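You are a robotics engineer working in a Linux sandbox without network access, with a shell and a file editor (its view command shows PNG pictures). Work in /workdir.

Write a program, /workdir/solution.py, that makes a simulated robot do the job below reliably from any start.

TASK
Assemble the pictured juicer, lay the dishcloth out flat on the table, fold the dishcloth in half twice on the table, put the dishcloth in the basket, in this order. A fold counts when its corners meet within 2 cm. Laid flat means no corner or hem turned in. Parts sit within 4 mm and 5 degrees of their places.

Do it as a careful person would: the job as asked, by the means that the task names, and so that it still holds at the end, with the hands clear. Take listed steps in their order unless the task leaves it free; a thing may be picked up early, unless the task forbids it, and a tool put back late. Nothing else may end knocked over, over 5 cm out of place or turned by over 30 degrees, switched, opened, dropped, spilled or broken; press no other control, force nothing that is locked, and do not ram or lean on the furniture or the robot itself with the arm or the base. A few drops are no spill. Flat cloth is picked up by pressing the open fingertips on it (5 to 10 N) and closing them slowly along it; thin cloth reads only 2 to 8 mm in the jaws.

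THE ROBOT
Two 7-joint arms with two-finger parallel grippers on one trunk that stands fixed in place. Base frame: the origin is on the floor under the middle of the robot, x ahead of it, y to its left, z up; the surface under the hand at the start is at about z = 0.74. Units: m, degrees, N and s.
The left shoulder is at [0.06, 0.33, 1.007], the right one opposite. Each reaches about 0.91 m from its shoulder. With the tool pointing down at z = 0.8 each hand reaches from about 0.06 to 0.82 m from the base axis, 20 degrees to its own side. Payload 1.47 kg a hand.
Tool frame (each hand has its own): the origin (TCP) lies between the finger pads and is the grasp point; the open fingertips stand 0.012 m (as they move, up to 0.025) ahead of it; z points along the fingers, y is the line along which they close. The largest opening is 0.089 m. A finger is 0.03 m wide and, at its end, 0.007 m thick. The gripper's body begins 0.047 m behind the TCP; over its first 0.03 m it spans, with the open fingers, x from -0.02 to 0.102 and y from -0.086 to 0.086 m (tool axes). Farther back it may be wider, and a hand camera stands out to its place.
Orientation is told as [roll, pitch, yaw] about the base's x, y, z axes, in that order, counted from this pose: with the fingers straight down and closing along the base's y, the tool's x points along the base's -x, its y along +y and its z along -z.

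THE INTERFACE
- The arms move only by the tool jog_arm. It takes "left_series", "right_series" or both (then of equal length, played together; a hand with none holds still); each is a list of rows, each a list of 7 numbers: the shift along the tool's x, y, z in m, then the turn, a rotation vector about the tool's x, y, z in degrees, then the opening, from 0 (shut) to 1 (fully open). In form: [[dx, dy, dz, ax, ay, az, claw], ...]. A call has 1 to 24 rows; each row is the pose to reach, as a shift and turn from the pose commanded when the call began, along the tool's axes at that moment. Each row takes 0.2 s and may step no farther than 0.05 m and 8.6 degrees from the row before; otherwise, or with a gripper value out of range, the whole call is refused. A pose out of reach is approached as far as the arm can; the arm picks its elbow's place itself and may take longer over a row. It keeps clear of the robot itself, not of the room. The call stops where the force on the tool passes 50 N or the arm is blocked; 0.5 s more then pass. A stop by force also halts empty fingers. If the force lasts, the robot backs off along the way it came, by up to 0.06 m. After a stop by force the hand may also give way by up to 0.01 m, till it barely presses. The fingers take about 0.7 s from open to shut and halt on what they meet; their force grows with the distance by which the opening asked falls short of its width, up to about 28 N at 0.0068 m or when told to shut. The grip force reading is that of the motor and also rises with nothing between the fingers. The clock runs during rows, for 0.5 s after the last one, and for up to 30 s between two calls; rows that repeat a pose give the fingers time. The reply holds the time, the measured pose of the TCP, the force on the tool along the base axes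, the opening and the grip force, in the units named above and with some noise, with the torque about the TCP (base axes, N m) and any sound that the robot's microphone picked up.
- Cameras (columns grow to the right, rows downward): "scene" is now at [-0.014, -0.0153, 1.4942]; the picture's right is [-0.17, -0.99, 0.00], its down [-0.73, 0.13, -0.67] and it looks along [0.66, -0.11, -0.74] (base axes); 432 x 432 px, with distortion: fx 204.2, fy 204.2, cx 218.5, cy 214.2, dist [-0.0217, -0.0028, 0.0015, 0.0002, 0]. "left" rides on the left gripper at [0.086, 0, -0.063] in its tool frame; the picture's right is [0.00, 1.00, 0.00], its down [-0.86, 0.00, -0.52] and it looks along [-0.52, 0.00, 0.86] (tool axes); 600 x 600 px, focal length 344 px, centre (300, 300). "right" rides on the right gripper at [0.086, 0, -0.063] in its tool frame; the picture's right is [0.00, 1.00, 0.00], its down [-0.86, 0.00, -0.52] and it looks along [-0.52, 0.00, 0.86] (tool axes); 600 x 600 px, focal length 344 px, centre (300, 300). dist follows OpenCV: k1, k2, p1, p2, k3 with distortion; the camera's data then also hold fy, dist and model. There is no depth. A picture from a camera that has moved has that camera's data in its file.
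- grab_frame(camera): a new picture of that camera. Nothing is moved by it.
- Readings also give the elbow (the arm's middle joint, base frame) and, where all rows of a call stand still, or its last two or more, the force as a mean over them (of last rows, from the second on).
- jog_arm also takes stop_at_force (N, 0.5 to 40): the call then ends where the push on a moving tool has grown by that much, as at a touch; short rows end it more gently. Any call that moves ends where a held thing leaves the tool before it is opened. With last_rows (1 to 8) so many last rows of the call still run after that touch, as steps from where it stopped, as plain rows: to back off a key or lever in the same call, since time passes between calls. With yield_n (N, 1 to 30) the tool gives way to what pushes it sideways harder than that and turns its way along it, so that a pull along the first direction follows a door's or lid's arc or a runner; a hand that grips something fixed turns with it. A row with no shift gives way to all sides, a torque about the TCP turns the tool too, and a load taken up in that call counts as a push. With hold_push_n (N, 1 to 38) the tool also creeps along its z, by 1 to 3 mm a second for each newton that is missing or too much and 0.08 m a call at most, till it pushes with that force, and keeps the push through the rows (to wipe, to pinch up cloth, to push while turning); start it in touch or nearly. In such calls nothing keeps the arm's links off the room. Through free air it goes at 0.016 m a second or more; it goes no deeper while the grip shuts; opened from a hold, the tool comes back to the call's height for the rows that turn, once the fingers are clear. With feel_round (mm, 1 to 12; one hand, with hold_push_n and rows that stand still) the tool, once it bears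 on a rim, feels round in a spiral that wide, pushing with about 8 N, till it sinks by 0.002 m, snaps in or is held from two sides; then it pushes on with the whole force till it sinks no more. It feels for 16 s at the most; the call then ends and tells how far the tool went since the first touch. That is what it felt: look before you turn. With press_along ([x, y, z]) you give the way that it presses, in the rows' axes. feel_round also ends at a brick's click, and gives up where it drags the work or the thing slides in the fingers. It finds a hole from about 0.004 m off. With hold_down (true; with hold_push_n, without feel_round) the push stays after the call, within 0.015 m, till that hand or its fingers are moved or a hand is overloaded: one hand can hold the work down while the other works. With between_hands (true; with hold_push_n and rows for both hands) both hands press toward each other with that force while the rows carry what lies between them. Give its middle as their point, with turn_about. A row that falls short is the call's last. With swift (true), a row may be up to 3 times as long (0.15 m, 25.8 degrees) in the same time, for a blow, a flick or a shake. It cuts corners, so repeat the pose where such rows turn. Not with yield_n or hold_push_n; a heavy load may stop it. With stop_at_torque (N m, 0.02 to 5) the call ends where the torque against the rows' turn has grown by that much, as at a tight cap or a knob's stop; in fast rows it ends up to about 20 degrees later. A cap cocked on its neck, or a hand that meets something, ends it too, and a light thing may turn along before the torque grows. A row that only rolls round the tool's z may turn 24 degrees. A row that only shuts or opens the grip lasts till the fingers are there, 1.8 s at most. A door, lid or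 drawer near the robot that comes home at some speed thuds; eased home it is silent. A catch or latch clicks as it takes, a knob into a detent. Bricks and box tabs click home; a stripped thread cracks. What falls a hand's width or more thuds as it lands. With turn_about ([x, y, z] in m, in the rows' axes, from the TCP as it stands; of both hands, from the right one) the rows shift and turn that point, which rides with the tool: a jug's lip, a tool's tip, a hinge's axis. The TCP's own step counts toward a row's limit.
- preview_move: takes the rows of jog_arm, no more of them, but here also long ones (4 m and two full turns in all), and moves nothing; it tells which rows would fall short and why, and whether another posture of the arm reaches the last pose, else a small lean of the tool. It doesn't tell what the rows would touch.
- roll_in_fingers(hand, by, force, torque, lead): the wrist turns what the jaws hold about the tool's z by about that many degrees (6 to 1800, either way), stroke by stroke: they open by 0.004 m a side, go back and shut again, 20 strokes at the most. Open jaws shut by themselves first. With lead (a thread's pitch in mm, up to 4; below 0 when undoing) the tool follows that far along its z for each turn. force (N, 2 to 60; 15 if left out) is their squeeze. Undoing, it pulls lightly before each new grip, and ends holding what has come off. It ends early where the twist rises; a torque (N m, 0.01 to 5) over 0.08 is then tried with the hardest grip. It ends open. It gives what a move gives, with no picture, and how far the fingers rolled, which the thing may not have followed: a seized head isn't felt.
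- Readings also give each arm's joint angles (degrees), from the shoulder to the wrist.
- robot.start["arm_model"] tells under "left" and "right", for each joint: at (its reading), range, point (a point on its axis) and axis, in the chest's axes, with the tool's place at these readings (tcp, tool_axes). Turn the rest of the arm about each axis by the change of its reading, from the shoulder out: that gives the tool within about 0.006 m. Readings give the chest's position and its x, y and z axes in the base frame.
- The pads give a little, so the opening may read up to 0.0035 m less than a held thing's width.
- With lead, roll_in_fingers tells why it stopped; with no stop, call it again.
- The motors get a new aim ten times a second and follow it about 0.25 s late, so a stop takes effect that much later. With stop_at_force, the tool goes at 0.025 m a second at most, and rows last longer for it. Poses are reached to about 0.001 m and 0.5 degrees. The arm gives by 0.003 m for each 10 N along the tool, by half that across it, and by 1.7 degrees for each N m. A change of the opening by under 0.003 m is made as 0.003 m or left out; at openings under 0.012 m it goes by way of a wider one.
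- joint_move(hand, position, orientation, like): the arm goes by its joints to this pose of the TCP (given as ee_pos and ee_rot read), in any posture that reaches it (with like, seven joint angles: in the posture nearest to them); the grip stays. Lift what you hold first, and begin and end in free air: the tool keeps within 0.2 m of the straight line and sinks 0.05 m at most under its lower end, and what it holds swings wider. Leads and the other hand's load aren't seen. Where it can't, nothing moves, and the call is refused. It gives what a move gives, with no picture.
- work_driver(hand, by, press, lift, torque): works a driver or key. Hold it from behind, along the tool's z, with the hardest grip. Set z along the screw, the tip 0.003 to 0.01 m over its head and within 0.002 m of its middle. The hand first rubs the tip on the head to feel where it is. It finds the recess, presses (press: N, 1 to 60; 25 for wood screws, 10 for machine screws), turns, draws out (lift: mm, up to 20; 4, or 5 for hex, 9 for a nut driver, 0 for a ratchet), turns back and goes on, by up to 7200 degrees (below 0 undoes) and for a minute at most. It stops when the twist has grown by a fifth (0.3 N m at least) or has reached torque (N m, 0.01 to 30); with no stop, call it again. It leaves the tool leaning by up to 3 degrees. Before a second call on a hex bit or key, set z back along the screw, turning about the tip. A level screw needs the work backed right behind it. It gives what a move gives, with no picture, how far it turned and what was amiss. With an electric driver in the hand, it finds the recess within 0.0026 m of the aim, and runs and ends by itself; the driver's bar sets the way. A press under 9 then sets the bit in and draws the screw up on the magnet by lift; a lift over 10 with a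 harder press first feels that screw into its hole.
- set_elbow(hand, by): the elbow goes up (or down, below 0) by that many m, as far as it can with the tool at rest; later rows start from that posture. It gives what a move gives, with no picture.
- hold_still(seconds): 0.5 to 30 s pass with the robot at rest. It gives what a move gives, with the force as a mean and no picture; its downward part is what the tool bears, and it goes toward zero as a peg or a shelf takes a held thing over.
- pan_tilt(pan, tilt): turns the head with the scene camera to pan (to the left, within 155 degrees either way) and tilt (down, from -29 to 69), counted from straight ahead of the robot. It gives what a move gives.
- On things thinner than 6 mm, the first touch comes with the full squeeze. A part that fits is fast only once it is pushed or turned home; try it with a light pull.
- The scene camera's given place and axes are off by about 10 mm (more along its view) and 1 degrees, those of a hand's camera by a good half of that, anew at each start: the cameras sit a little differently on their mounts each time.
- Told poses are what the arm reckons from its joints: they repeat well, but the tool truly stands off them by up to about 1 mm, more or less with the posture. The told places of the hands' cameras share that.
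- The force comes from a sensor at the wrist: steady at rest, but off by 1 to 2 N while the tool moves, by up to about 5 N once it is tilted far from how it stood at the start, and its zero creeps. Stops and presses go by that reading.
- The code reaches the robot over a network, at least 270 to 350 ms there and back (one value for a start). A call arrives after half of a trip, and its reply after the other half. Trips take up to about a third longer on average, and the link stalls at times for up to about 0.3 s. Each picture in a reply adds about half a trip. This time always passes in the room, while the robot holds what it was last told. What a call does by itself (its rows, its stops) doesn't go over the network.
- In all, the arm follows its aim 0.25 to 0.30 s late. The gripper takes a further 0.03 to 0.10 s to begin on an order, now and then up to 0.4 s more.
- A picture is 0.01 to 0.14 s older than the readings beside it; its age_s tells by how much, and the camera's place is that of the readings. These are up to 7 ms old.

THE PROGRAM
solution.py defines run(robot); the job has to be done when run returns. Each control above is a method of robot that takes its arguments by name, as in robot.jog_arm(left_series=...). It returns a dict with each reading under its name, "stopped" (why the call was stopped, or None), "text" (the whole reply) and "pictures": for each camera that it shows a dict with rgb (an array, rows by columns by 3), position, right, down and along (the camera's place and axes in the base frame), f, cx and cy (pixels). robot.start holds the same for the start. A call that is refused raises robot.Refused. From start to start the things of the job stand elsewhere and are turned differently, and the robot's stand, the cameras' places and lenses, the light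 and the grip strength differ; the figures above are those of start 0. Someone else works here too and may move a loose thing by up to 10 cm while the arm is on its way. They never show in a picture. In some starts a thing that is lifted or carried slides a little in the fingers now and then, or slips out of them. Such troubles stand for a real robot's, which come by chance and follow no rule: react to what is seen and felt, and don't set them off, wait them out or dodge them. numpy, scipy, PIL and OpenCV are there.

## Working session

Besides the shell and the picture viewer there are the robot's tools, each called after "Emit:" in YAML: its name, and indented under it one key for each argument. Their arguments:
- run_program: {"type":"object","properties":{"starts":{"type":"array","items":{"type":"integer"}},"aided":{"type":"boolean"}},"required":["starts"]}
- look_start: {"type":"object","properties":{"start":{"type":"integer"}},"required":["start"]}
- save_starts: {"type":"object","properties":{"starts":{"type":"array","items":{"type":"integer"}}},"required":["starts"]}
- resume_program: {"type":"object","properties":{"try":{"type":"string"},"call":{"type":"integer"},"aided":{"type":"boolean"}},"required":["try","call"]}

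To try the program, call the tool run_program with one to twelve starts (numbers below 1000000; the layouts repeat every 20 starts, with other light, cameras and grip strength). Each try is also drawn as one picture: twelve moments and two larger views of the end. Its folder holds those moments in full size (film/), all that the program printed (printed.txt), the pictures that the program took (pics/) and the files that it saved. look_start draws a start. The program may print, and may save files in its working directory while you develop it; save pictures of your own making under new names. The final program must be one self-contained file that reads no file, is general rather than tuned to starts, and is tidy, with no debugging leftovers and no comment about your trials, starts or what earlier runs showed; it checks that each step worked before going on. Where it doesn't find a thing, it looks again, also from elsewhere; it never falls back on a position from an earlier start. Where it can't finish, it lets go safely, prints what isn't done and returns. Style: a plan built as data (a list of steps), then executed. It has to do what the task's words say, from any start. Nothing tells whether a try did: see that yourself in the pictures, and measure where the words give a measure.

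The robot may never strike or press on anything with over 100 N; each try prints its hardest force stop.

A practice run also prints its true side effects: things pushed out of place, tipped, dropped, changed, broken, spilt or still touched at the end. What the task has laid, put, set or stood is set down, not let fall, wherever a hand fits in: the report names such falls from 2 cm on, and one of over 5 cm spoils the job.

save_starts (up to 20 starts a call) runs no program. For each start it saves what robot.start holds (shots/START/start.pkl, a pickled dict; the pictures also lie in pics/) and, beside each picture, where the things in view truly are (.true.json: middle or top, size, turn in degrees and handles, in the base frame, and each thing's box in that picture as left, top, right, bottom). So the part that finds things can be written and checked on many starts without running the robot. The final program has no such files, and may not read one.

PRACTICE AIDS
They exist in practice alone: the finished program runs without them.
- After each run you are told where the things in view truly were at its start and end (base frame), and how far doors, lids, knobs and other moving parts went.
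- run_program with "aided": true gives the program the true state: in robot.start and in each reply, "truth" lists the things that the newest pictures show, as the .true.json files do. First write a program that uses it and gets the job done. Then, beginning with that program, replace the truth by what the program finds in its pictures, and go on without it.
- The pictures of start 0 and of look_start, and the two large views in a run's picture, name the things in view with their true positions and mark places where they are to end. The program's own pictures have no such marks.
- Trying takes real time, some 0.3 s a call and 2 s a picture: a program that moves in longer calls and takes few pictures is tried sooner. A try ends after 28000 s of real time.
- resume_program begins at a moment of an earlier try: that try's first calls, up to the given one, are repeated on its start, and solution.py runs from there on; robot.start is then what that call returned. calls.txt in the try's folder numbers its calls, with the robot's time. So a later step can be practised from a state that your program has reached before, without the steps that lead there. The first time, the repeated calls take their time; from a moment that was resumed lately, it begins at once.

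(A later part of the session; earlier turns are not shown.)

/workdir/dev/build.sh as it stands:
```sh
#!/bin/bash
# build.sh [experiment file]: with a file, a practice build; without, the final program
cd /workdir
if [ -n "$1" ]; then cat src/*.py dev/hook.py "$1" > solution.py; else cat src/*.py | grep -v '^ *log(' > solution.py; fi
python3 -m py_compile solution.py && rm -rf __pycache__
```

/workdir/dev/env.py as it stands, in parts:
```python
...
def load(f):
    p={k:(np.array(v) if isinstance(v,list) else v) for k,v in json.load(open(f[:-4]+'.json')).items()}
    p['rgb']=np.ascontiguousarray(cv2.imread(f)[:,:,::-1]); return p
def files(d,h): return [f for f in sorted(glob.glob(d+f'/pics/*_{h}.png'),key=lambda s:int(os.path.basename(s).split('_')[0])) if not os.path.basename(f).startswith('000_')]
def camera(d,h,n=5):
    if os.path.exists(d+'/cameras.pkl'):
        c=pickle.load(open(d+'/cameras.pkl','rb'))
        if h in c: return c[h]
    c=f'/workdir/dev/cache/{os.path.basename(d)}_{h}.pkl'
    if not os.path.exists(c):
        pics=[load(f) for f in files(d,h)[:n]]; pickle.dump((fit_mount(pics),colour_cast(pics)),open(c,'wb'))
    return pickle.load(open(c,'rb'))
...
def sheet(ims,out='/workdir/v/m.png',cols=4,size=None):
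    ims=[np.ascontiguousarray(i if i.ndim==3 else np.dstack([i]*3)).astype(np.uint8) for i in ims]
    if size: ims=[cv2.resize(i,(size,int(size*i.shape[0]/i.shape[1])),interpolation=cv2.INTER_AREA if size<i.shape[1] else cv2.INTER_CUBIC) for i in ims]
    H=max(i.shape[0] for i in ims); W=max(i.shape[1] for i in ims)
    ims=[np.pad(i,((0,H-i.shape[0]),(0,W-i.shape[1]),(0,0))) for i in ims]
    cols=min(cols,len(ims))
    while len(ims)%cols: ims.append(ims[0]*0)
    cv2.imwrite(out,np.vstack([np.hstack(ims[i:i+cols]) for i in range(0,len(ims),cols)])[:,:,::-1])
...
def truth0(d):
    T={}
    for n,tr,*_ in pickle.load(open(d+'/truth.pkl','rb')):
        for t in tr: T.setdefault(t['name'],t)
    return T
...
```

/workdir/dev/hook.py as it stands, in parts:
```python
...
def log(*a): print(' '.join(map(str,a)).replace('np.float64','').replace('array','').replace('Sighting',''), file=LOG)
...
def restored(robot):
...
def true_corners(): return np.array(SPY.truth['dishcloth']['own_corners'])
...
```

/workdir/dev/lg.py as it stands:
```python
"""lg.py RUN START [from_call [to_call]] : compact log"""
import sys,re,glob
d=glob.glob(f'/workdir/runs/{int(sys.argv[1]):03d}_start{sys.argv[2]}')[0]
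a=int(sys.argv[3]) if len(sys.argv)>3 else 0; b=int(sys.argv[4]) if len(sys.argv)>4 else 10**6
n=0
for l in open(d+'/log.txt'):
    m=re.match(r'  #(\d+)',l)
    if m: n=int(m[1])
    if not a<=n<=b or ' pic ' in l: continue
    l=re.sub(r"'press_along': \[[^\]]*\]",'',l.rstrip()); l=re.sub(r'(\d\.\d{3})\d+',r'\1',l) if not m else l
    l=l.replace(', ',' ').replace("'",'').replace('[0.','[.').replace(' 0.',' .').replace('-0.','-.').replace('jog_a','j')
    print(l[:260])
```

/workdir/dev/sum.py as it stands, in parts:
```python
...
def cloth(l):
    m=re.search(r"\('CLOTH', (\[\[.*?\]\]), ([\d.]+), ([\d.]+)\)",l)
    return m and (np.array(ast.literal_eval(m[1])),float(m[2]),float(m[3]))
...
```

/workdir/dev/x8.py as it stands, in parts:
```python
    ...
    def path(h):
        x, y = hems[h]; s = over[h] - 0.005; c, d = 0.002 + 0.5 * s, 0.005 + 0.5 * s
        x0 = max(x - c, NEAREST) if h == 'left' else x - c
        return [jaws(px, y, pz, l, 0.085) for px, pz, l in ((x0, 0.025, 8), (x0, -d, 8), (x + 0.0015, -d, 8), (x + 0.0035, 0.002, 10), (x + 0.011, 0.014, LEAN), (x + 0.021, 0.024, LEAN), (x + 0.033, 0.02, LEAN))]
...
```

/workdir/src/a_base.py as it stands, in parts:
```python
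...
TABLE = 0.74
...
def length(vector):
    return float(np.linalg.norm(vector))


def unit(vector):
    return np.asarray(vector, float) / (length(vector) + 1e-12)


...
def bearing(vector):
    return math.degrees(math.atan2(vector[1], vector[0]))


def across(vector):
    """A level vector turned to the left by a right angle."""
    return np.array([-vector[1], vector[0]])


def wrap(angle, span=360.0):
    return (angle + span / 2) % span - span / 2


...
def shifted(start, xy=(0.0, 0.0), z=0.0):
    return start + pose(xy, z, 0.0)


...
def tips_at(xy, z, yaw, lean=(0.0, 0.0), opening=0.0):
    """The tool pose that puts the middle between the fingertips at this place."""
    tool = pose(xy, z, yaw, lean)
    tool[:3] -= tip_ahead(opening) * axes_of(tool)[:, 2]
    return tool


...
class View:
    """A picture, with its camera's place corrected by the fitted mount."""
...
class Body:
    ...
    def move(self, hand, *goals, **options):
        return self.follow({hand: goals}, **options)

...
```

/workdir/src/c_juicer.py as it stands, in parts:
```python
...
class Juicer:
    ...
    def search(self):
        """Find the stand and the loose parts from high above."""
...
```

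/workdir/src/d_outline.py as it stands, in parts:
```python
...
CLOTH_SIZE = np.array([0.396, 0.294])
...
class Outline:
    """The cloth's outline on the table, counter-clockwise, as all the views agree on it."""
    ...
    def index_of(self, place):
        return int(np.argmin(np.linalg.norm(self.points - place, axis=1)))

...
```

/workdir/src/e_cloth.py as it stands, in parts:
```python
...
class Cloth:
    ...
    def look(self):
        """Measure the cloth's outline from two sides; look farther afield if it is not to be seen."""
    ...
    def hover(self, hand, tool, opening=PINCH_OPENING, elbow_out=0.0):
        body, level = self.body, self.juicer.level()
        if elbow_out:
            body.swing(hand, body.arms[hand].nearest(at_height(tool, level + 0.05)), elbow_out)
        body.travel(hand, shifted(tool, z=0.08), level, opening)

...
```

View /workdir/v/m.png

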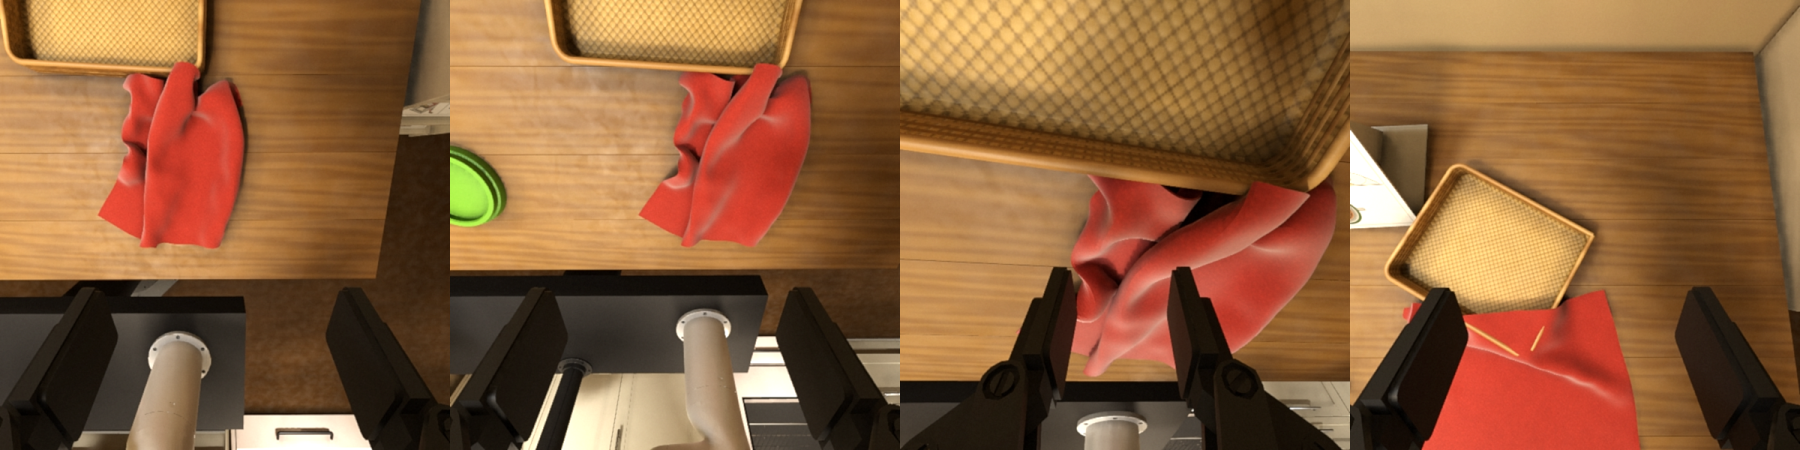

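```bash
cd /workdir; cat dev/res.sh; cat > dev/x14.py <<'E'
def experiment(robot):
    b, J, C = restored(robot)
    def iron(force, wait, back=0.05, opening=0.042):
        c = true_corners(); k = 3
        o = c[[(k+1)%4, (k+2)%4, (k+3)%4], :2]
        corner = o[0] + o[2] - o[1]; d = unit(unit(corner - o[0]) + unit(corner - o[2]))
        yaw = 180 + wrap(bearing(across(d)) - 180, 180)
        tool = tips_at(corner - back * d, TABLE + 0.001, yaw)
        C.hover('right', tool, 0.0)
        b.move('right', shifted(tool, z=0.008), step=0.02)
        shares = np.r_[np.zeros(5), np.linspace(0, 1, 10)]
        b.move('right', *[np.r_[shifted(b.aim['right'], op / 2 * d), op] for op in shares * opening], wait=2, hold_push_n=force)
        log('pressed', corner, SPY.cloth())
        for _ in range(wait): b.move('right', b.aim['right'], wait=20, hold_push_n=force)
        b.move('right', shifted(b.aim['right'], z=0.06), step=0.015)
        log('ironed', force, wait, SPY.cloth())
        C.look()
    iron(4, 0); iron(8, 2); iron(8, 0, 0.06); iron(20, 1, 0.055)
E
dev/res.sh dev/x14.py 48 60 163
```

```text
#!/bin/bash
# res.sh EXPERIMENT RUN START CALL: practice build that begins from the saved state after that call (log numbering); prints the call to resume from
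cd /workdir; dev/build.sh $1 && python3 - $2 $3 $4 <<'PY' >> solution.py
import sys,pickle,zlib,base64,re
d=f'runs/{int(sys.argv[1]):03d}_start{sys.argv[2]}'; S=pickle.load(open(d+'/states.pkl','rb')); n=int(sys.argv[3])
ref=sum(1 for l in open(d+'/log.txt') if (m:=re.match(r'  #(\d+) \S+ REFUSED',l)) and int(m[1])<=n)
print('STATE =',base64.b64encode(zlib.compress(pickle.dumps((n-ref,S[n])))))
print(d,'call',n-ref,file=sys.stderr)
PYruns/048_start60 call 163
```

Emit:
resume_program:
  try: "048_start60"
  call: 163
  aided: true

```text
start 60: the program ran to its end; ended at 496 s after 43 calls; force stops 0; side effects: none; picture: runs/049_start60/film.png
truly, at the start (base frame, m): juicer stand middle [0.383, -0.042, 0.754], turned -106.0 degrees; juice cup middle [0.483, 0.335, 0.781], turned 10.0 degrees; pip strainer middle [0.307, 0.33, 0.757], turned -90.0 degrees; pulp sieve middle [0.546, 0.028, 0.753], turned 111.0 degrees; lemon cone middle [0.37, 0.21, 0.771], turned -90.0 degrees; dust dome middle [0.487, 0.19, 0.778], turned -90.0 degrees; lime cone middle [0.31, 0.162, 0.761], turned -90.0 degrees; dome grip middle [0.275, 0.226, 0.755], turned -90.0 degrees; dishcloth middle [0.365, -0.425, 0.756], its own corners [[0.492, -0.39, 0.741], [0.434, -0.548, 0.741], [0.263, -0.408, 0.741], [0.329, -0.265, 0.741]], 42% lying open; table top [0.585, 0.165, 0.74], turned 90.0 degrees; linen tray top [0.771, -0.402, 0.745], turned -116.0 degrees; draining tray middle [0.395, 0.262, 0.746], turned -90.0 degrees; leaflet middle [0.715, 0.02, 0.873], turned -90.0 degrees; basket middle [0.771, -0.402, 0.76], turned -116.0 degrees
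truly, at the end (base frame, m): juicer stand middle [0.383, -0.042, 0.754], turned -106.0 degrees; juice cup middle [0.483, 0.335, 0.781], turned 10.0 degrees; pip strainer middle [0.307, 0.33, 0.757], turned -90.0 degrees; pulp sieve middle [0.546, 0.028, 0.753], turned 111.0 degrees; lemon cone middle [0.37, 0.21, 0.771], turned -90.0 degrees; dust dome middle [0.487, 0.19, 0.778], turned -90.0 degrees; lime cone middle [0.31, 0.162, 0.761], turned -90.0 degrees; dome grip middle [0.275, 0.226, 0.755], turned -90.0 degrees; dishcloth middle [0.378, -0.323, 0.741], its own corners [[0.239, -0.118, 0.749], [0.225, -0.512, 0.748], [0.518, -0.527, 0.741], [0.524, -0.143, 0.76]], 100% lying open; table top [0.585, 0.165, 0.74], turned 90.0 degrees; linen tray top [0.771, -0.402, 0.745], turned -116.0 degrees
```

```bash
cd /workdir; python3 dev/lg.py 49 60 | grep -v joint | cut -c1-250; python3 - <<'E'
exec(open('/workdir/dev/env.py').read())
d='/workdir/runs/049_start60'; F=files(d,'right')
ims=[np.clip(load(f)['rgb'][0:400,0:400]*1.25,0,255).astype(np.uint8) for f in F[-8:]]
sheet(ims,cols=4,size=400)
E
```

```text
  #164 391.4 j 10  r [.4544 -.2042 .8467] [.0 -.1 135.0] F[.3 .7 -.6] w0.0
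  #165 393.2 j 4  r [.4543 -.204 .7751] [.0 -.1 135.1] F[.0 .7 -.4] w0.0
  #166 397.6 j 17 {hold_push_n: 4} r [.4696 -.189 .7652] [-.1 .0 135.0] F[-.47 .0 3.55] w0.0419
pressed [ .49  -.168] (CLOTH [[.198 -.163 .75] [.201 -.558 .748] [.495 -.559 .741] [.493 -.159 .741]] 1.0 .75)
  #167 400.3 j 5  r [.4691 -.188 .822] [-.1 -.1 135.0] F[.4 .7 -.4] w0.0416
ironed 4 0 (CLOTH [[.198 -.163 .75] [.201 -.558 .748] [.495 -.559 .741] [.489 -.167 .757]] 1.0 .757)
  #168 402.8 j 8  r [.469 -.189 1.0981] [-.1 .0 135.0] F[.3 .6 -.5] w0.0416
  #170 407.6 j 3  r [.2955 -.4444 1.0998] [.0 16.1 179.8] F[.04 .28 -.51] w0.089
look (OUT area .116 whole 1 size .399 .298 [(0.198 -.56 .81) (0.493 -.557 .8) (0.489 -.163 .72) (0.193 -.166 .79)] (CLOTH [[.198 -.163 .75] [.201 -.558 .748] [.495 -.559 .741] [.489 -.167 .757]] 1.0 .757))
  #174 415.0 j 10  r [.4561 -.1997 .8465] [.2 -.1 135.3] F[.7 .9 .1] w0.0
  #175 417.5 j 4  r [.4575 -.1996 .7748] [.2 -.1 135.3] F[.3 .8 -.2] w0.0
  #176 421.7 j 17 {hold_push_n: 8} r [.4728 -.1848 .765] [.2 .0 135.2] F[-1.58 -.66 8.27] w0.0429
pressed [ .492 -.164] (CLOTH [[.203 -.159 .749] [.202 -.554 .748] [.496 -.557 .741] [.498 -.158 .742]] 1.0 .749)
  #177 426.8 j 21 {hold_push_n: 8} r [.4731 -.1845 .765] [.2 .0 135.2] F[-1.36 -.7 7.91] w0.0422
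  #178 431.9 j 21 {hold_push_n: 8} r [.4732 -.1843 .7648] [.2 .0 135.2] F[-1.4 -.69 8.1] w0.0429
  #179 433.9 j 5  r [.4712 -.1844 .8214] [.0 -.2 135.2] F[.2 .9 -.5] w0.0419
ironed 8 2 (CLOTH [[.203 -.158 .749] [.202 -.553 .748] [.496 -.557 .741] [.494 -.165 .757]] 1.0 .757)
  #180 436.4 j 8  r [.471 -.1852 1.0991] [.0 -.1 135.1] F[.5 .7 -.4] w0.0419
  #182 441.3 j 3  r [.2979 -.4417 1.1001] [.0 16.3 180.0] F[.07 .33 -.19] w0.089
look (OUT area .116 whole 1 size .399 .298 [(0.199 -.554 .77) (0.495 -.555 .85) (0.495 -.161 .76) (0.198 -.16 .81)] (CLOTH [[.203 -.158 .749] [.202 -.553 .748] [.496 -.557 .741] [.494 -.165 .757]] 1.0 .757))
  #186 448.3 j 10  r [.4542 -.2046 .8468] [.2 .0 134.4] F[.5 .8 -.3] w0.0
  #187 449.9 j 4  r [.4545 -.2043 .7742] [.1 .0 134.4] F[.2 .5 -.1] w0.0
  #188 454.3 j 17 {hold_push_n: 8} r [.4698 -.1901 .7638] [-.1 .2 134.5] F[-1.08 -.83 7.39] w0.0429
pressed [ .497 -.162] (CLOTH [[.208 -.153 .748] [.206 -.548 .748] [.499 -.552 .741] [.499 -.161 .759]] 1.0 .759)
  #189 456.2 j 4  r [.4687 -.1899 .82] [-.2 .1 134.4] F[.6 .3 .1] w0.0416
ironed 8 0 (CLOTH [[.218 -.139 .749] [.212 -.534 .748] [.505 -.542 .741] [.509 -.154 .76]] 1.0 .76)
  #190 459.5 j 8  r [.4694 -.1889 1.098] [-.1 .0 134.4] F[.5 .7 -.5] w0.0416
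  #192 464.3 j 3  r [.3014 -.4386 1.099] [-.3 16.0 179.9] F[.25 .53 -.22] w0.089
look (OUT area .116 whole 1 size .400 .298 [(0.209 -.536 .81) (0.504 -.541 .85) (0.512 -.151 .55) (0.214 -.142 .82)] (CLOTH [[.218 -.139 .749] [.212 -.534 .748] [.505 -.542 .741] [.508 -.155 .76]] 1.0 .76))
  #196 471.3 j 10  r [.4713 -.1855 .8465] [.1 .0 133.8] F[.7 1.3 -.2] w0.0
  #197 473.7 j 4  r [.4711 -.1849 .7742] [.1 .0 133.8] F[.5 1.0 -.4] w0.0
  #198 478.1 j 17 {hold_push_n: 20} r [.4901 -.1694 .7514] [-.3 .2 133.9] F[-1.49 -.26 13.46] w0.0477
pressed [ .511 -.147] (CLOTH [[.238 -.12 .749] [.224 -.514 .748] [.517 -.528 .741] [.518 -.147 .76]] 1.0 .76)
  #199 483.7 j 21 {hold_push_n: 20} r [.4905 -.1689 .7373] [-.7 .3 134.1] F[-1.33 -.3 16.64] w0.064
  #200 485.4 j 5  r [.4868 -.1706 .7721] [.1 .1 133.9] F[.3 .5 -.7] w0.0422 STOP stopped in row 4 (right hand): the held thing left the tool
ironed 20 1 (CLOTH [[.239 -.118 .749] [.225 -.512 .748] [.518 -.527 .741] [.525 -.142 .76]] 1.0 .76)
  #201 488.0 j 9  r [.4859 -.1711 1.0997] [.0 .1 133.8] F[.4 .6 -.9] w0.0416
  #203 492.8 j 3  r [.3132 -.4213 1.1001] [.1 16.2 -180.0] F[.24 .67 -.53] w0.089
look (OUT area .116 whole 1 size .399 .298 [(0.221 -.513 .77) (0.516 -.525 .8) (0.525 -.139 .53) (0.235 -.121 .78)] (CLOTH [[.239 -.118 .749] [.225 -.512 .748] [.518 -.527 .741] [.524 -.143 .76]] 1.0 .76))
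wall 154 sim 495.3
```

View /workdir/v/m.png

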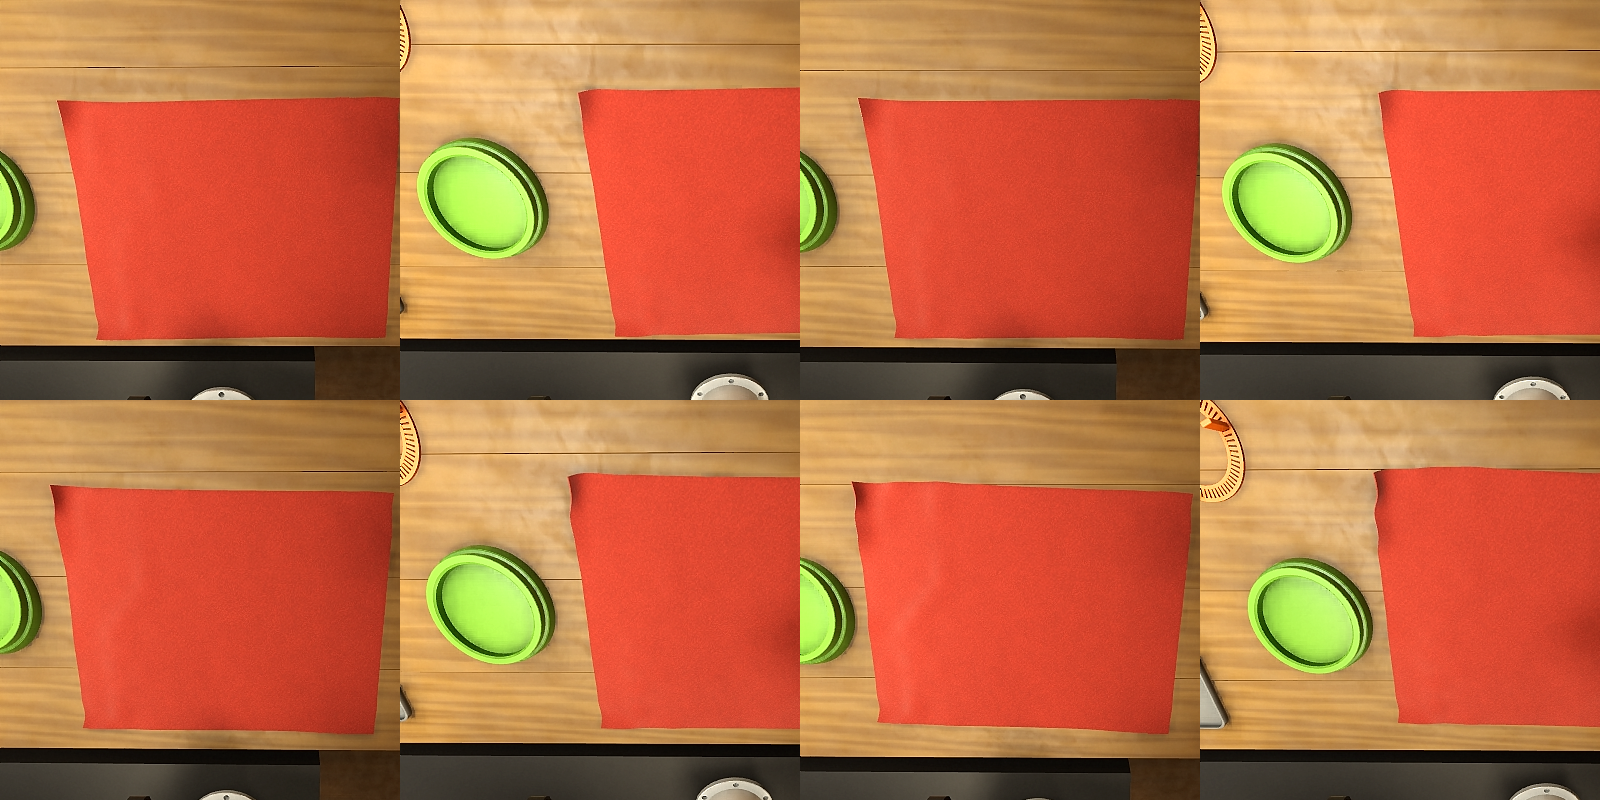

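```bash
cd /workdir; cat dev/env.py; cat dev/t_side.py | head -40
```

```text
import glob, json, os, pickle, sys, time
for _f in sorted(glob.glob('/workdir/src/*.py')): exec(compile(open(_f).read(),_f,'exec'))
def log(*a): pass
class SPY:
    foot=staticmethod(lambda p:None)
np.set_printoptions(precision=4,suppress=True,linewidth=170)
def load(f):
    p={k:(np.array(v) if isinstance(v,list) else v) for k,v in json.load(open(f[:-4]+'.json')).items()}
    p['rgb']=np.ascontiguousarray(cv2.imread(f)[:,:,::-1]); return p
def files(d,h): return [f for f in sorted(glob.glob(d+f'/pics/*_{h}.png'),key=lambda s:int(os.path.basename(s).split('_')[0])) if not os.path.basename(f).startswith('000_')]
def camera(d,h,n=5):
    if os.path.exists(d+'/cameras.pkl'):
        c=pickle.load(open(d+'/cameras.pkl','rb'))
        if h in c: return c[h]
    c=f'/workdir/dev/cache/{os.path.basename(d)}_{h}.pkl'
    if not os.path.exists(c):
        pics=[load(f) for f in files(d,h)[:n]]; pickle.dump((fit_mount(pics),colour_cast(pics)),open(c,'wb'))
    return pickle.load(open(c,'rb'))
def views(d,h):
    c=camera(d,h); return [View(load(f),*c) for f in files(d,h)]
def sheet(ims,out='/workdir/v/m.png',cols=4,size=None):
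    ims=[np.ascontiguousarray(i if i.ndim==3 else np.dstack([i]*3)).astype(np.uint8) for i in ims]
    if size: ims=[cv2.resize(i,(size,int(size*i.shape[0]/i.shape[1])),interpolation=cv2.INTER_AREA if size<i.shape[1] else cv2.INTER_CUBIC) for i in ims]
    H=max(i.shape[0] for i in ims); W=max(i.shape[1] for i in ims)
    ims=[np.pad(i,((0,H-i.shape[0]),(0,W-i.shape[1]),(0,0))) for i in ims]
    cols=min(cols,len(ims))
    while len(ims)%cols: ims.append(ims[0]*0)
    cv2.imwrite(out,np.vstack([np.hstack(ims[i:i+cols]) for i in range(0,len(ims),cols)])[:,:,::-1])
NAMES={'stand':'juicer stand','cup':'juice cup','strainer':'pip strainer','sieve':'pulp sieve','lime':'lime cone','lemon':'lemon cone','dome':'dust dome','grip':'dome grip'}
def true_foot(t):
    c=np.array([*t['centre'][:2],t['foot_top_z'][0]])
    if t['name']=='juice cup': c[:2]-=0.018*toward(t['yaw'])
    return c

def truth0(d):
    T={}
    for n,tr,*_ in pickle.load(open(d+'/truth.pkl','rb')):
        for t in tr: T.setdefault(t['name'],t)
    return T
KEY={p:NAMES[p.name.split()[0]] for p in PARTS}
if os.path.exists('/workdir/v/m.png'): os.remove('/workdir/v/m.png')
def draw_outline(O,view,half=0.25,step=0.0012,truth=None,centre=None):
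    g=Map(O.centre if centre is None else centre,half,step); im=np.clip(g.of(view,view.rgb,0.742)[::-1,::-1]*1.25,0,255).astype(np.uint8).copy()
    P=lambda p:tuple(int(round(v)) for v in (g.xy.shape[0]-1-(np.array(p[:2])-g.origin)/g.step)[::-1])
    for p,r in zip(O.points,O.raised): cv2.circle(im,P(p),0,(255,255,0) if r<0.004 else (0,0,255),-1)
    for c in O.corners:
        cv2.line(im,P(c.place),P(c.place+.03*c.onward),(0,255,0),1); cv2.line(im,P(c.place),P(c.place+.03*c.backward),(255,255,255),1); cv2.putText(im,'%.2f'%c.quality,P(c.place),0,.5,(0,0,0),2)
    for i,c in enumerate(truth or []): cv2.circle(im,P(c),3,(0,255,255),1)
    return im
"""offline: flatness and side choice on the looks of a run"""
exec(open('/workdir/dev/env.py').read())
import re
def log(*a): print('   ',*a)
class R: pass
for d in sorted(glob.glob(f'/workdir/runs/{int(sys.argv[1]):03d}_start*')):
    F=files(d,'right'); cam=camera(d,'right'); k=0; idx=[]; s=int(d.split('start')[1])
    for l in open(d+'/log.txt'):
        if 'pic right' in l: k+=1; n=re.match(r'  #(\d+)',l)[1]
        if l.startswith('look'): idx.append((k-1,n))
    off=len(F)-k
    r=R(); r.start=pickle.load(open(f'/workdir/shots/{s%20}/start.pkl','rb')); b=Body(r)
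    T=truth0(d); J=Juicer(b); J.seen[STAND]=Sighting(np.r_[T['juicer stand']['centre'][:2],TABLE]); C=Cloth(b,J)
    t=T.get('basket') or T['linen tray']; C.basket=Basket(np.array((t.get('centre') or t['top'])[:2]),t['yaw'])
    for i,n in idx:
        V=[View(load(F[j+off]),*cam) for j in (i-1,i)]
        C.outline=O=Outline(V,(0.45,-0.3)); t0=time.time(); C.tried=[]
        print(s,n,O.is_rectangle(CLOTH_SIZE,.014,.01)); C.best_side(); print('    t',round(time.time()-t0,1))
```

```bash
cd /workdir; cat > dev/mkset.py <<'E'
"""mkset.py RUN...: cache the outlines of all looks of the spread step, with the truth"""
exec(open('/workdir/dev/env.py').read())
import re,ast
f='/workdir/dev/cache/outlines.pkl'; S=pickle.load(open(f,'rb')) if os.path.exists(f) else {}
for run in sys.argv[1:]:
  for d in sorted(glob.glob(f'/workdir/runs/{int(run):03d}_start*')):
    F=files(d,'right'); cam=camera(d,'right'); k=0; idx=[]; s=int(d.split('start')[1]); step=''; basket=None; edge=None
    for l in open(d+'/log.txt'):
        if 'pic right' in l: k+=1; n=int(re.match(r'  #(\d+)',l)[1])
        if l.startswith('STEP'): step=l[5:].strip()
        if l.startswith('basket ') and 'centre' in l: basket=[float(x) for x in re.findall(r'-?\d+\.?\d*',l)[1:4]]
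        if l.startswith('table'): edge=[float(x) for x in l.split()[1:3]]
        m=re.search(r"\('CLOTH', (\[\[.*?\]\]), ([\d.]+), ([\d.]+)\)",l)
        if l.startswith('look') and m: idx.append((k-1,n,step,np.array(ast.literal_eval(m[1])),float(m[2]),basket,edge))
    off=len(F)-k; T=truth0(d)
    for i,n,step,c,o,basket,edge in idx:
        if (int(run),s,n) in S: continue
        V=[View(load(F[j+off]),*cam) for j in (i-1,i)]
        O=Outline(V,c[:,:2].mean(0))
        S[int(run),s,n]=dict(outline=dict(O.__dict__),step=step,corners=c,open=o,basket=basket,edge=edge,stand=T['juicer stand']['centre'],files=[F[j+off] for j in (i-1,i)],cam=cam)
pickle.dump(S,open(f,'wb')); print(len(S))
E
time python3 dev/mkset.py 47 48; cat > dev/t_open.py <<'E'
exec(open('/workdir/dev/env.py').read())
S=pickle.load(open('/workdir/dev/cache/outlines.pkl','rb'))
for k,e in S.items():
    if 'flat' not in e['step'] or e['open']<0.6: continue
    O=object.__new__(Outline); O.__dict__.update(e['outline'])
    q=O.quad; idx=[O.index_of(c.place) for c in q]; n=len(O.points)
    def seg(a,b): return O.raised[(a+np.arange((b-a)%n))%n]
    sides=[length(q[(i+1)%4].place-q[i].place) for i in range(4)]
    true=[e['corners'][np.argmin(np.linalg.norm(e['corners'][:,:2]-c.place,axis=1))] for c in q]
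    r=lambda i,s:O.raised[(idx[i]+s*np.arange(0,25))%n].mean()*1000
    print(k,e['open'],'A%.2f'%(O.area/CLOTH_SIZE.prod()),'far %d near %d'%(sides[2]*1000,sides[0]*1000),'| Lside %.1f Lfar %.1f Rside %.1f Rfar %.1f'%(r(3,1),r(3,-1),r(2,-1),r(2,1)),'q %.2f %.2f'%(q[3].quality,q[2].quality),'| off L %d R %d'%(1000*length(true[3][:2]-q[3].place),1000*length(true[2][:2]-q[2].place)),'up %d %d'%(1000*true[3][2]-741,1000*true[2][2]-741))
E
python3 dev/t_open.py
```

```text
194
(47, 50, 66) 0.97 A0.96 far 372 near 391 | Lside 5.7 Lfar 1.5 Rside 0.9 Rfar 1.0 q 0.65 0.82 | off L 2 R 1 up 0 1
(47, 50, 95) 0.99 A1.00 far 395 near 386 | Lside 2.9 Lfar 1.0 Rside 1.2 Rfar 1.4 q 0.81 0.88 | off L 3 R 4 up 5 0
(47, 51, 67) 0.92 A0.90 far 367 near 369 | Lside 5.4 Lfar 1.9 Rside 1.1 Rfar 1.2 q 0.47 0.82 | off L 13 R 1 up 0 1
(47, 51, 98) 1.0 A0.99 far 392 near 388 | Lside 4.0 Lfar 1.4 Rside 1.3 Rfar 1.2 q 0.77 0.90 | off L 3 R 2 up 13 0
(47, 51, 127) 0.99 A0.99 far 397 near 387 | Lside 1.1 Lfar 1.6 Rside 1.2 Rfar 1.7 q 0.73 0.73 | off L 2 R 1 up 1 0
(47, 52, 67) 0.95 A0.95 far 393 near 379 | Lside 2.0 Lfar 1.2 Rside 1.8 Rfar 1.1 q 0.30 0.82 | off L 4 R 1 up 0 0
(47, 52, 96) 1.0 A1.00 far 393 near 392 | Lside 2.4 Lfar 1.4 Rside 1.8 Rfar 1.0 q 0.88 0.90 | off L 1 R 2 up 6 0
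(47, 53, 66) 0.93 A0.91 far 366 near 372 | Lside 2.7 Lfar 1.6 Rside 0.9 Rfar 1.0 q 0.76 0.77 | off L 6 R 1 up 0 3
(47, 53, 95) 0.98 A0.97 far 392 near 374 | Lside 2.2 Lfar 1.2 Rside 1.5 Rfar 1.4 q 0.82 0.88 | off L 1 R 3 up 6 0
(47, 53, 124) 1.0 A0.98 far 390 near 388 | Lside 2.1 Lfar 1.7 Rside 1.8 Rfar 1.3 q 0.79 0.84 | off L 3 R 2 up 6 0
(47, 54, 67) 0.95 A0.94 far 371 near 372 | Lside 1.0 Lfar 1.1 Rside 2.3 Rfar 1.4 q 0.79 0.45 | off L 14 R 5 up 0 14
(47, 54, 102) 0.99 A0.98 far 394 near 371 | Lside 1.8 Lfar 1.4 Rside 2.8 Rfar 1.1 q 0.88 0.84 | off L 3 R 2 up 9 0
(47, 54, 133) 0.88 A0.86 far 392 near 392 | Lside 2.1 Lfar 1.0 Rside 1.0 Rfar 1.1 q 0.89 0.76 | off L 3 R 4 up 0 8
(47, 54, 155) 0.87 A0.85 far 388 near 398 | Lside 2.1 Lfar 1.3 Rside 3.0 Rfar 1.3 q 0.89 0.61 | off L 3 R 6 up 1 6
(47, 54, 186) 0.92 A0.92 far 343 near 394 | Lside 3.7 Lfar 1.9 Rside 1.8 Rfar 1.5 q 0.67 0.38 | off L 14 R 30 up 0 0
(47, 55, 150) 0.87 A0.85 far 394 near 387 | Lside 2.6 Lfar 1.1 Rside 1.8 Rfar 1.1 q 0.87 0.90 | off L 3 R 2 up 0 3
(47, 55, 179) 0.99 A0.99 far 393 near 390 | Lside 1.4 Lfar 1.8 Rside 1.4 Rfar 1.4 q 0.85 0.85 | off L 1 R 0 up 11 6
(47, 56, 66) 0.97 A0.95 far 379 near 376 | Lside 1.3 Lfar 1.2 Rside 1.2 Rfar 1.5 q 0.70 0.74 | off L 1 R 1 up 4 0
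(47, 56, 95) 0.89 A0.87 far 398 near 396 | Lside 2.4 Lfar 1.4 Rside 1.5 Rfar 1.1 q 0.76 0.85 | off L 2 R 1 up 9 1
(47, 56, 131) 0.98 A0.98 far 395 near 370 | Lside 1.1 Lfar 1.3 Rside 1.3 Rfar 1.2 q 0.86 0.77 | off L 0 R 1 up 3 0
(47, 56, 165) 0.96 A0.95 far 366 near 391 | Lside 1.3 Lfar 1.2 Rside 1.1 Rfar 1.3 q 0.78 0.69 | off L 1 R 2 up 6 0
(47, 56, 198) 0.96 A0.95 far 379 near 389 | Lside 1.1 Lfar 1.0 Rside 2.1 Rfar 2.6 q 0.74 0.74 | off L 3 R 9 up 4 0
(47, 57, 68) 0.99 A0.98 far 393 near 379 | Lside 1.4 Lfar 1.1 Rside 1.6 Rfar 1.3 q 0.82 0.77 | off L 0 R 1 up 0 2
(47, 57, 97) 1.0 A1.00 far 397 near 393 | Lside 3.0 Lfar 1.3 Rside 1.0 Rfar 1.2 q 0.85 0.94 | off L 1 R 1 up 7 0
(47, 58, 67) 0.89 A0.88 far 352 near 381 | Lside 3.9 Lfar 2.9 Rside 1.0 Rfar 1.1 q 0.24 0.74 | off L 2 R 0 up 19 1
(47, 58, 96) 0.96 A0.97 far 391 near 399 | Lside 2.2 Lfar 1.5 Rside 1.4 Rfar 1.3 q 0.59 0.72 | off L 1 R 1 up 0 1
(47, 58, 125) 1.0 A1.01 far 396 near 395 | Lside 2.4 Lfar 2.0 Rside 1.2 Rfar 1.6 q 0.83 0.85 | off L 0 R 0 up 8 0
(47, 59, 66) 0.94 A0.91 far 368 near 387 | Lside 1.8 Lfar 1.7 Rside 1.6 Rfar 1.2 q 0.81 0.77 | off L 2 R 2 up 0 4
(47, 59, 95) 0.95 A0.93 far 379 near 393 | Lside 2.8 Lfar 3.0 Rside 1.5 Rfar 2.3 q 0.77 0.71 | off L 1 R 19 up 7 0
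(47, 59, 130) 0.82 A0.81 far 380 near 394 | Lside 1.4 Lfar 1.5 Rside 1.5 Rfar 2.6 q 0.83 0.65 | off L 1 R 20 up 0 0
(47, 59, 165) 0.82 A0.82 far 389 near 393 | Lside 1.0 Lfar 1.3 Rside 1.6 Rfar 1.6 q 0.90 0.75 | off L 0 R 19 up 2 0
(47, 59, 194) 0.85 A0.83 far 381 near 384 | Lside 3.0 Lfar 1.8 Rside 1.3 Rfar 1.6 q 0.57 0.85 | off L 2 R 1 up 16 0
(48, 60, 74) 0.91 A0.90 far 373 near 377 | Lside 6.1 Lfar 1.8 Rside 1.1 Rfar 1.1 q 0.27 0.74 | off L 4 R 0 up 0 0
(48, 60, 99) 0.93 A0.92 far 374 near 379 | Lside 4.6 Lfar 3.1 Rside 2.5 Rfar 1.0 q 0.43 0.67 | off L 5 R 2 up 0 0
(48, 60, 131) 0.99 A0.99 far 393 near 358 | Lside 1.8 Lfar 1.2 Rside 2.0 Rfar 1.1 q 0.64 0.75 | off L 0 R 1 up 0 0
(48, 60, 163) 1.0 A1.00 far 368 near 392 | Lside 4.7 Lfar 1.4 Rside 1.6 Rfar 1.3 q 0.24 0.82 | off L 14 R 3 up 23 0
(48, 60, 195) 1.0 A1.00 far 393 near 367 | Lside 1.5 Lfar 1.0 Rside 1.2 Rfar 1.0 q 0.88 0.82 | off L 2 R 1 up 0 0
(48, 60, 227) 1.0 A1.00 far 389 near 390 | Lside 2.8 Lfar 3.5 Rside 0.9 Rfar 1.2 q 0.16 0.90 | off L 9 R 2 up 24 0
(48, 61, 74) 0.98 A0.96 far 382 near 379 | Lside 3.3 Lfar 1.7 Rside 1.8 Rfar 1.3 q 0.81 0.78 | off L 5 R 3 up 0 1
(48, 61, 106) 1.0 A1.00 far 396 near 392 | Lside 4.0 Lfar 1.7 Rside 3.6 Rfar 2.3 q 0.76 0.82 | off L 1 R 2 up 8 5
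(48, 62, 76) 0.93 A0.93 far 362 near 379 | Lside 4.2 Lfar 1.7 Rside 1.2 Rfar 1.2 q 0.73 0.80 | off L 31 R 1 up 0 1
(48, 62, 108) 0.91 A0.91 far 398 near 378 | Lside 2.5 Lfar 1.1 Rside 1.3 Rfar 1.2 q 0.17 0.84 | off L 22 R 2 up 0 0
(48, 62, 144) 0.96 A0.93 far 386 near 397 | Lside 1.1 Lfar 2.7 Rside 1.4 Rfar 1.2 q 0.61 0.82 | off L 2 R 1 up 0 3
(48, 62, 175) 0.81 A0.80 far 386 near 382 | Lside 1.8 Lfar 2.4 Rside 1.3 Rfar 1.4 q 0.59 0.86 | off L 2 R 2 up 0 0
(48, 62, 207) 1.0 A1.00 far 395 near 391 | Lside 1.5 Lfar 1.1 Rside 0.9 Rfar 1.2 q 0.83 0.81 | off L 0 R 2 up 0 5
(48, 62, 239) 1.0 A1.00 far 394 near 391 | Lside 1.9 Lfar 2.4 Rside 1.0 Rfar 1.1 q 0.23 0.82 | off L 24 R 1 up 0 0
(48, 63, 76) 0.82 A0.82 far 279 near 373 | Lside 2.8 Lfar 1.9 Rside 1.0 Rfar 1.3 q 0.37 0.61 | off L 5 R 4 up 9 4
(48, 63, 178) 0.78 A0.77 far 344 near 372 | Lside 2.2 Lfar 1.8 Rside 2.6 Rfar 1.7 q 0.63 0.43 | off L 3 R 6 up 0 0
(48, 63, 210) 0.98 A0.97 far 394 near 364 | Lside 4.9 Lfar 1.3 Rside 1.6 Rfar 1.1 q 0.68 0.72 | off L 2 R 2 up 5 0
(48, 63, 242) 1.0 A0.99 far 390 near 385 | Lside 1.9 Lfar 1.2 Rside 1.7 Rfar 1.1 q 0.85 0.86 | off L 3 R 3 up 3 0
(48, 64, 233) 0.79 A0.78 far 394 near 372 | Lside 1.1 Lfar 1.0 Rside 2.2 Rfar 1.1 q 0.87 0.84 | off L 0 R 0 up 0 0
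(48, 65, 74) 0.98 A0.97 far 377 near 378 | Lside 1.2 Lfar 1.9 Rside 1.6 Rfar 1.7 q 0.80 0.76 | off L 2 R 1 up 0 0
(48, 65, 106) 1.0 A1.00 far 393 near 391 | Lside 1.9 Lfar 1.6 Rside 1.6 Rfar 1.6 q 0.84 0.76 | off L 1 R 0 up 4 5
(48, 66, 74) 0.9 A0.88 far 346 near 365 | Lside 2.1 Lfar 1.1 Rside 1.6 Rfar 1.0 q 0.50 0.76 | off L 22 R 0 up 17 0
(48, 66, 172) 0.64 A0.58 far 404 near 403 | Lside 3.1 Lfar 4.2 Rside 1.1 Rfar 1.7 q 0.27 0.88 | off L 85 R 0 up -121 0
(48, 66, 208) 0.76 A0.75 far 396 near 406 | Lside 1.8 Lfar 2.9 Rside 1.2 Rfar 1.0 q 0.67 0.86 | off L 5 R 0 up 13 0
(48, 66, 242) 0.98 A0.98 far 383 near 391 | Lside 1.9 Lfar 1.0 Rside 1.0 Rfar 1.0 q 0.77 0.80 | off L 4 R 1 up 14 1
(48, 69, 73) 0.96 A0.95 far 391 near 380 | Lside 2.0 Lfar 1.6 Rside 1.0 Rfar 1.0 q 0.46 0.81 | off L 1 R 1 up 0 5
(48, 69, 104) 1.0 A0.99 far 396 near 386 | Lside 2.8 Lfar 1.2 Rside 1.7 Rfar 1.7 q 0.89 0.90 | off L 1 R 3 up 4 0
(48, 73, 73) 0.98 A0.97 far 379 near 371 | Lside 1.2 Lfar 2.1 Rside 0.9 Rfar 0.9 q 0.66 0.80 | off L 0 R 0 up 0 4
(48, 73, 104) 1.0 A1.00 far 395 near 389 | Lside 3.3 Lfar 2.1 Rside 2.1 Rfar 1.3 q 0.76 0.86 | off L 3 R 2 up 11 0
(48, 74, 74) 0.96 A0.95 far 375 near 379 | Lside 0.9 Lfar 2.0 Rside 2.0 Rfar 2.6 q 0.78 0.60 | off L 18 R 1 up 0 12
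(48, 74, 106) 0.99 A0.98 far 393 near 380 | Lside 2.5 Lfar 2.3 Rside 2.1 Rfar 1.6 q 0.78 0.85 | off L 3 R 5 up 9 0
(48, 74, 138) 0.99 A0.98 far 391 near 388 | Lside 1.5 Lfar 2.3 Rside 1.3 Rfar 2.4 q 0.90 0.79 | off L 2 R 2 up 1 12
(48, 76, 76) 0.94 A0.94 far 374 near 378 | Lside 4.0 Lfar 1.4 Rside 1.3 Rfar 1.1 q 0.68 0.78 | off L 10 R 1 up 4 0
(48, 76, 108) 0.87 A0.85 far 398 near 380 | Lside 2.5 Lfar 1.5 Rside 1.2 Rfar 1.2 q 0.86 0.84 | off L 3 R 1 up 9 4
(48, 76, 139) 1.0 A0.99 far 390 near 388 | Lside 1.3 Lfar 1.3 Rside 1.1 Rfar 1.1 q 0.84 0.86 | off L 0 R 1 up 7 0
(48, 79, 85) 0.91 A0.90 far 346 near 385 | Lside 2.1 Lfar 1.1 Rside 1.1 Rfar 1.3 q 0.35 0.86 | off L 4 R 1 up 0 3
(48, 79, 117) 1.0 A1.00 far 397 near 391 | Lside 2.6 Lfar 1.4 Rside 1.4 Rfar 1.2 q 0.76 0.86 | off L 4 R 1 up 10 0
real	1m15.676s
user	1m10.525s
sys	0m8.528s
```

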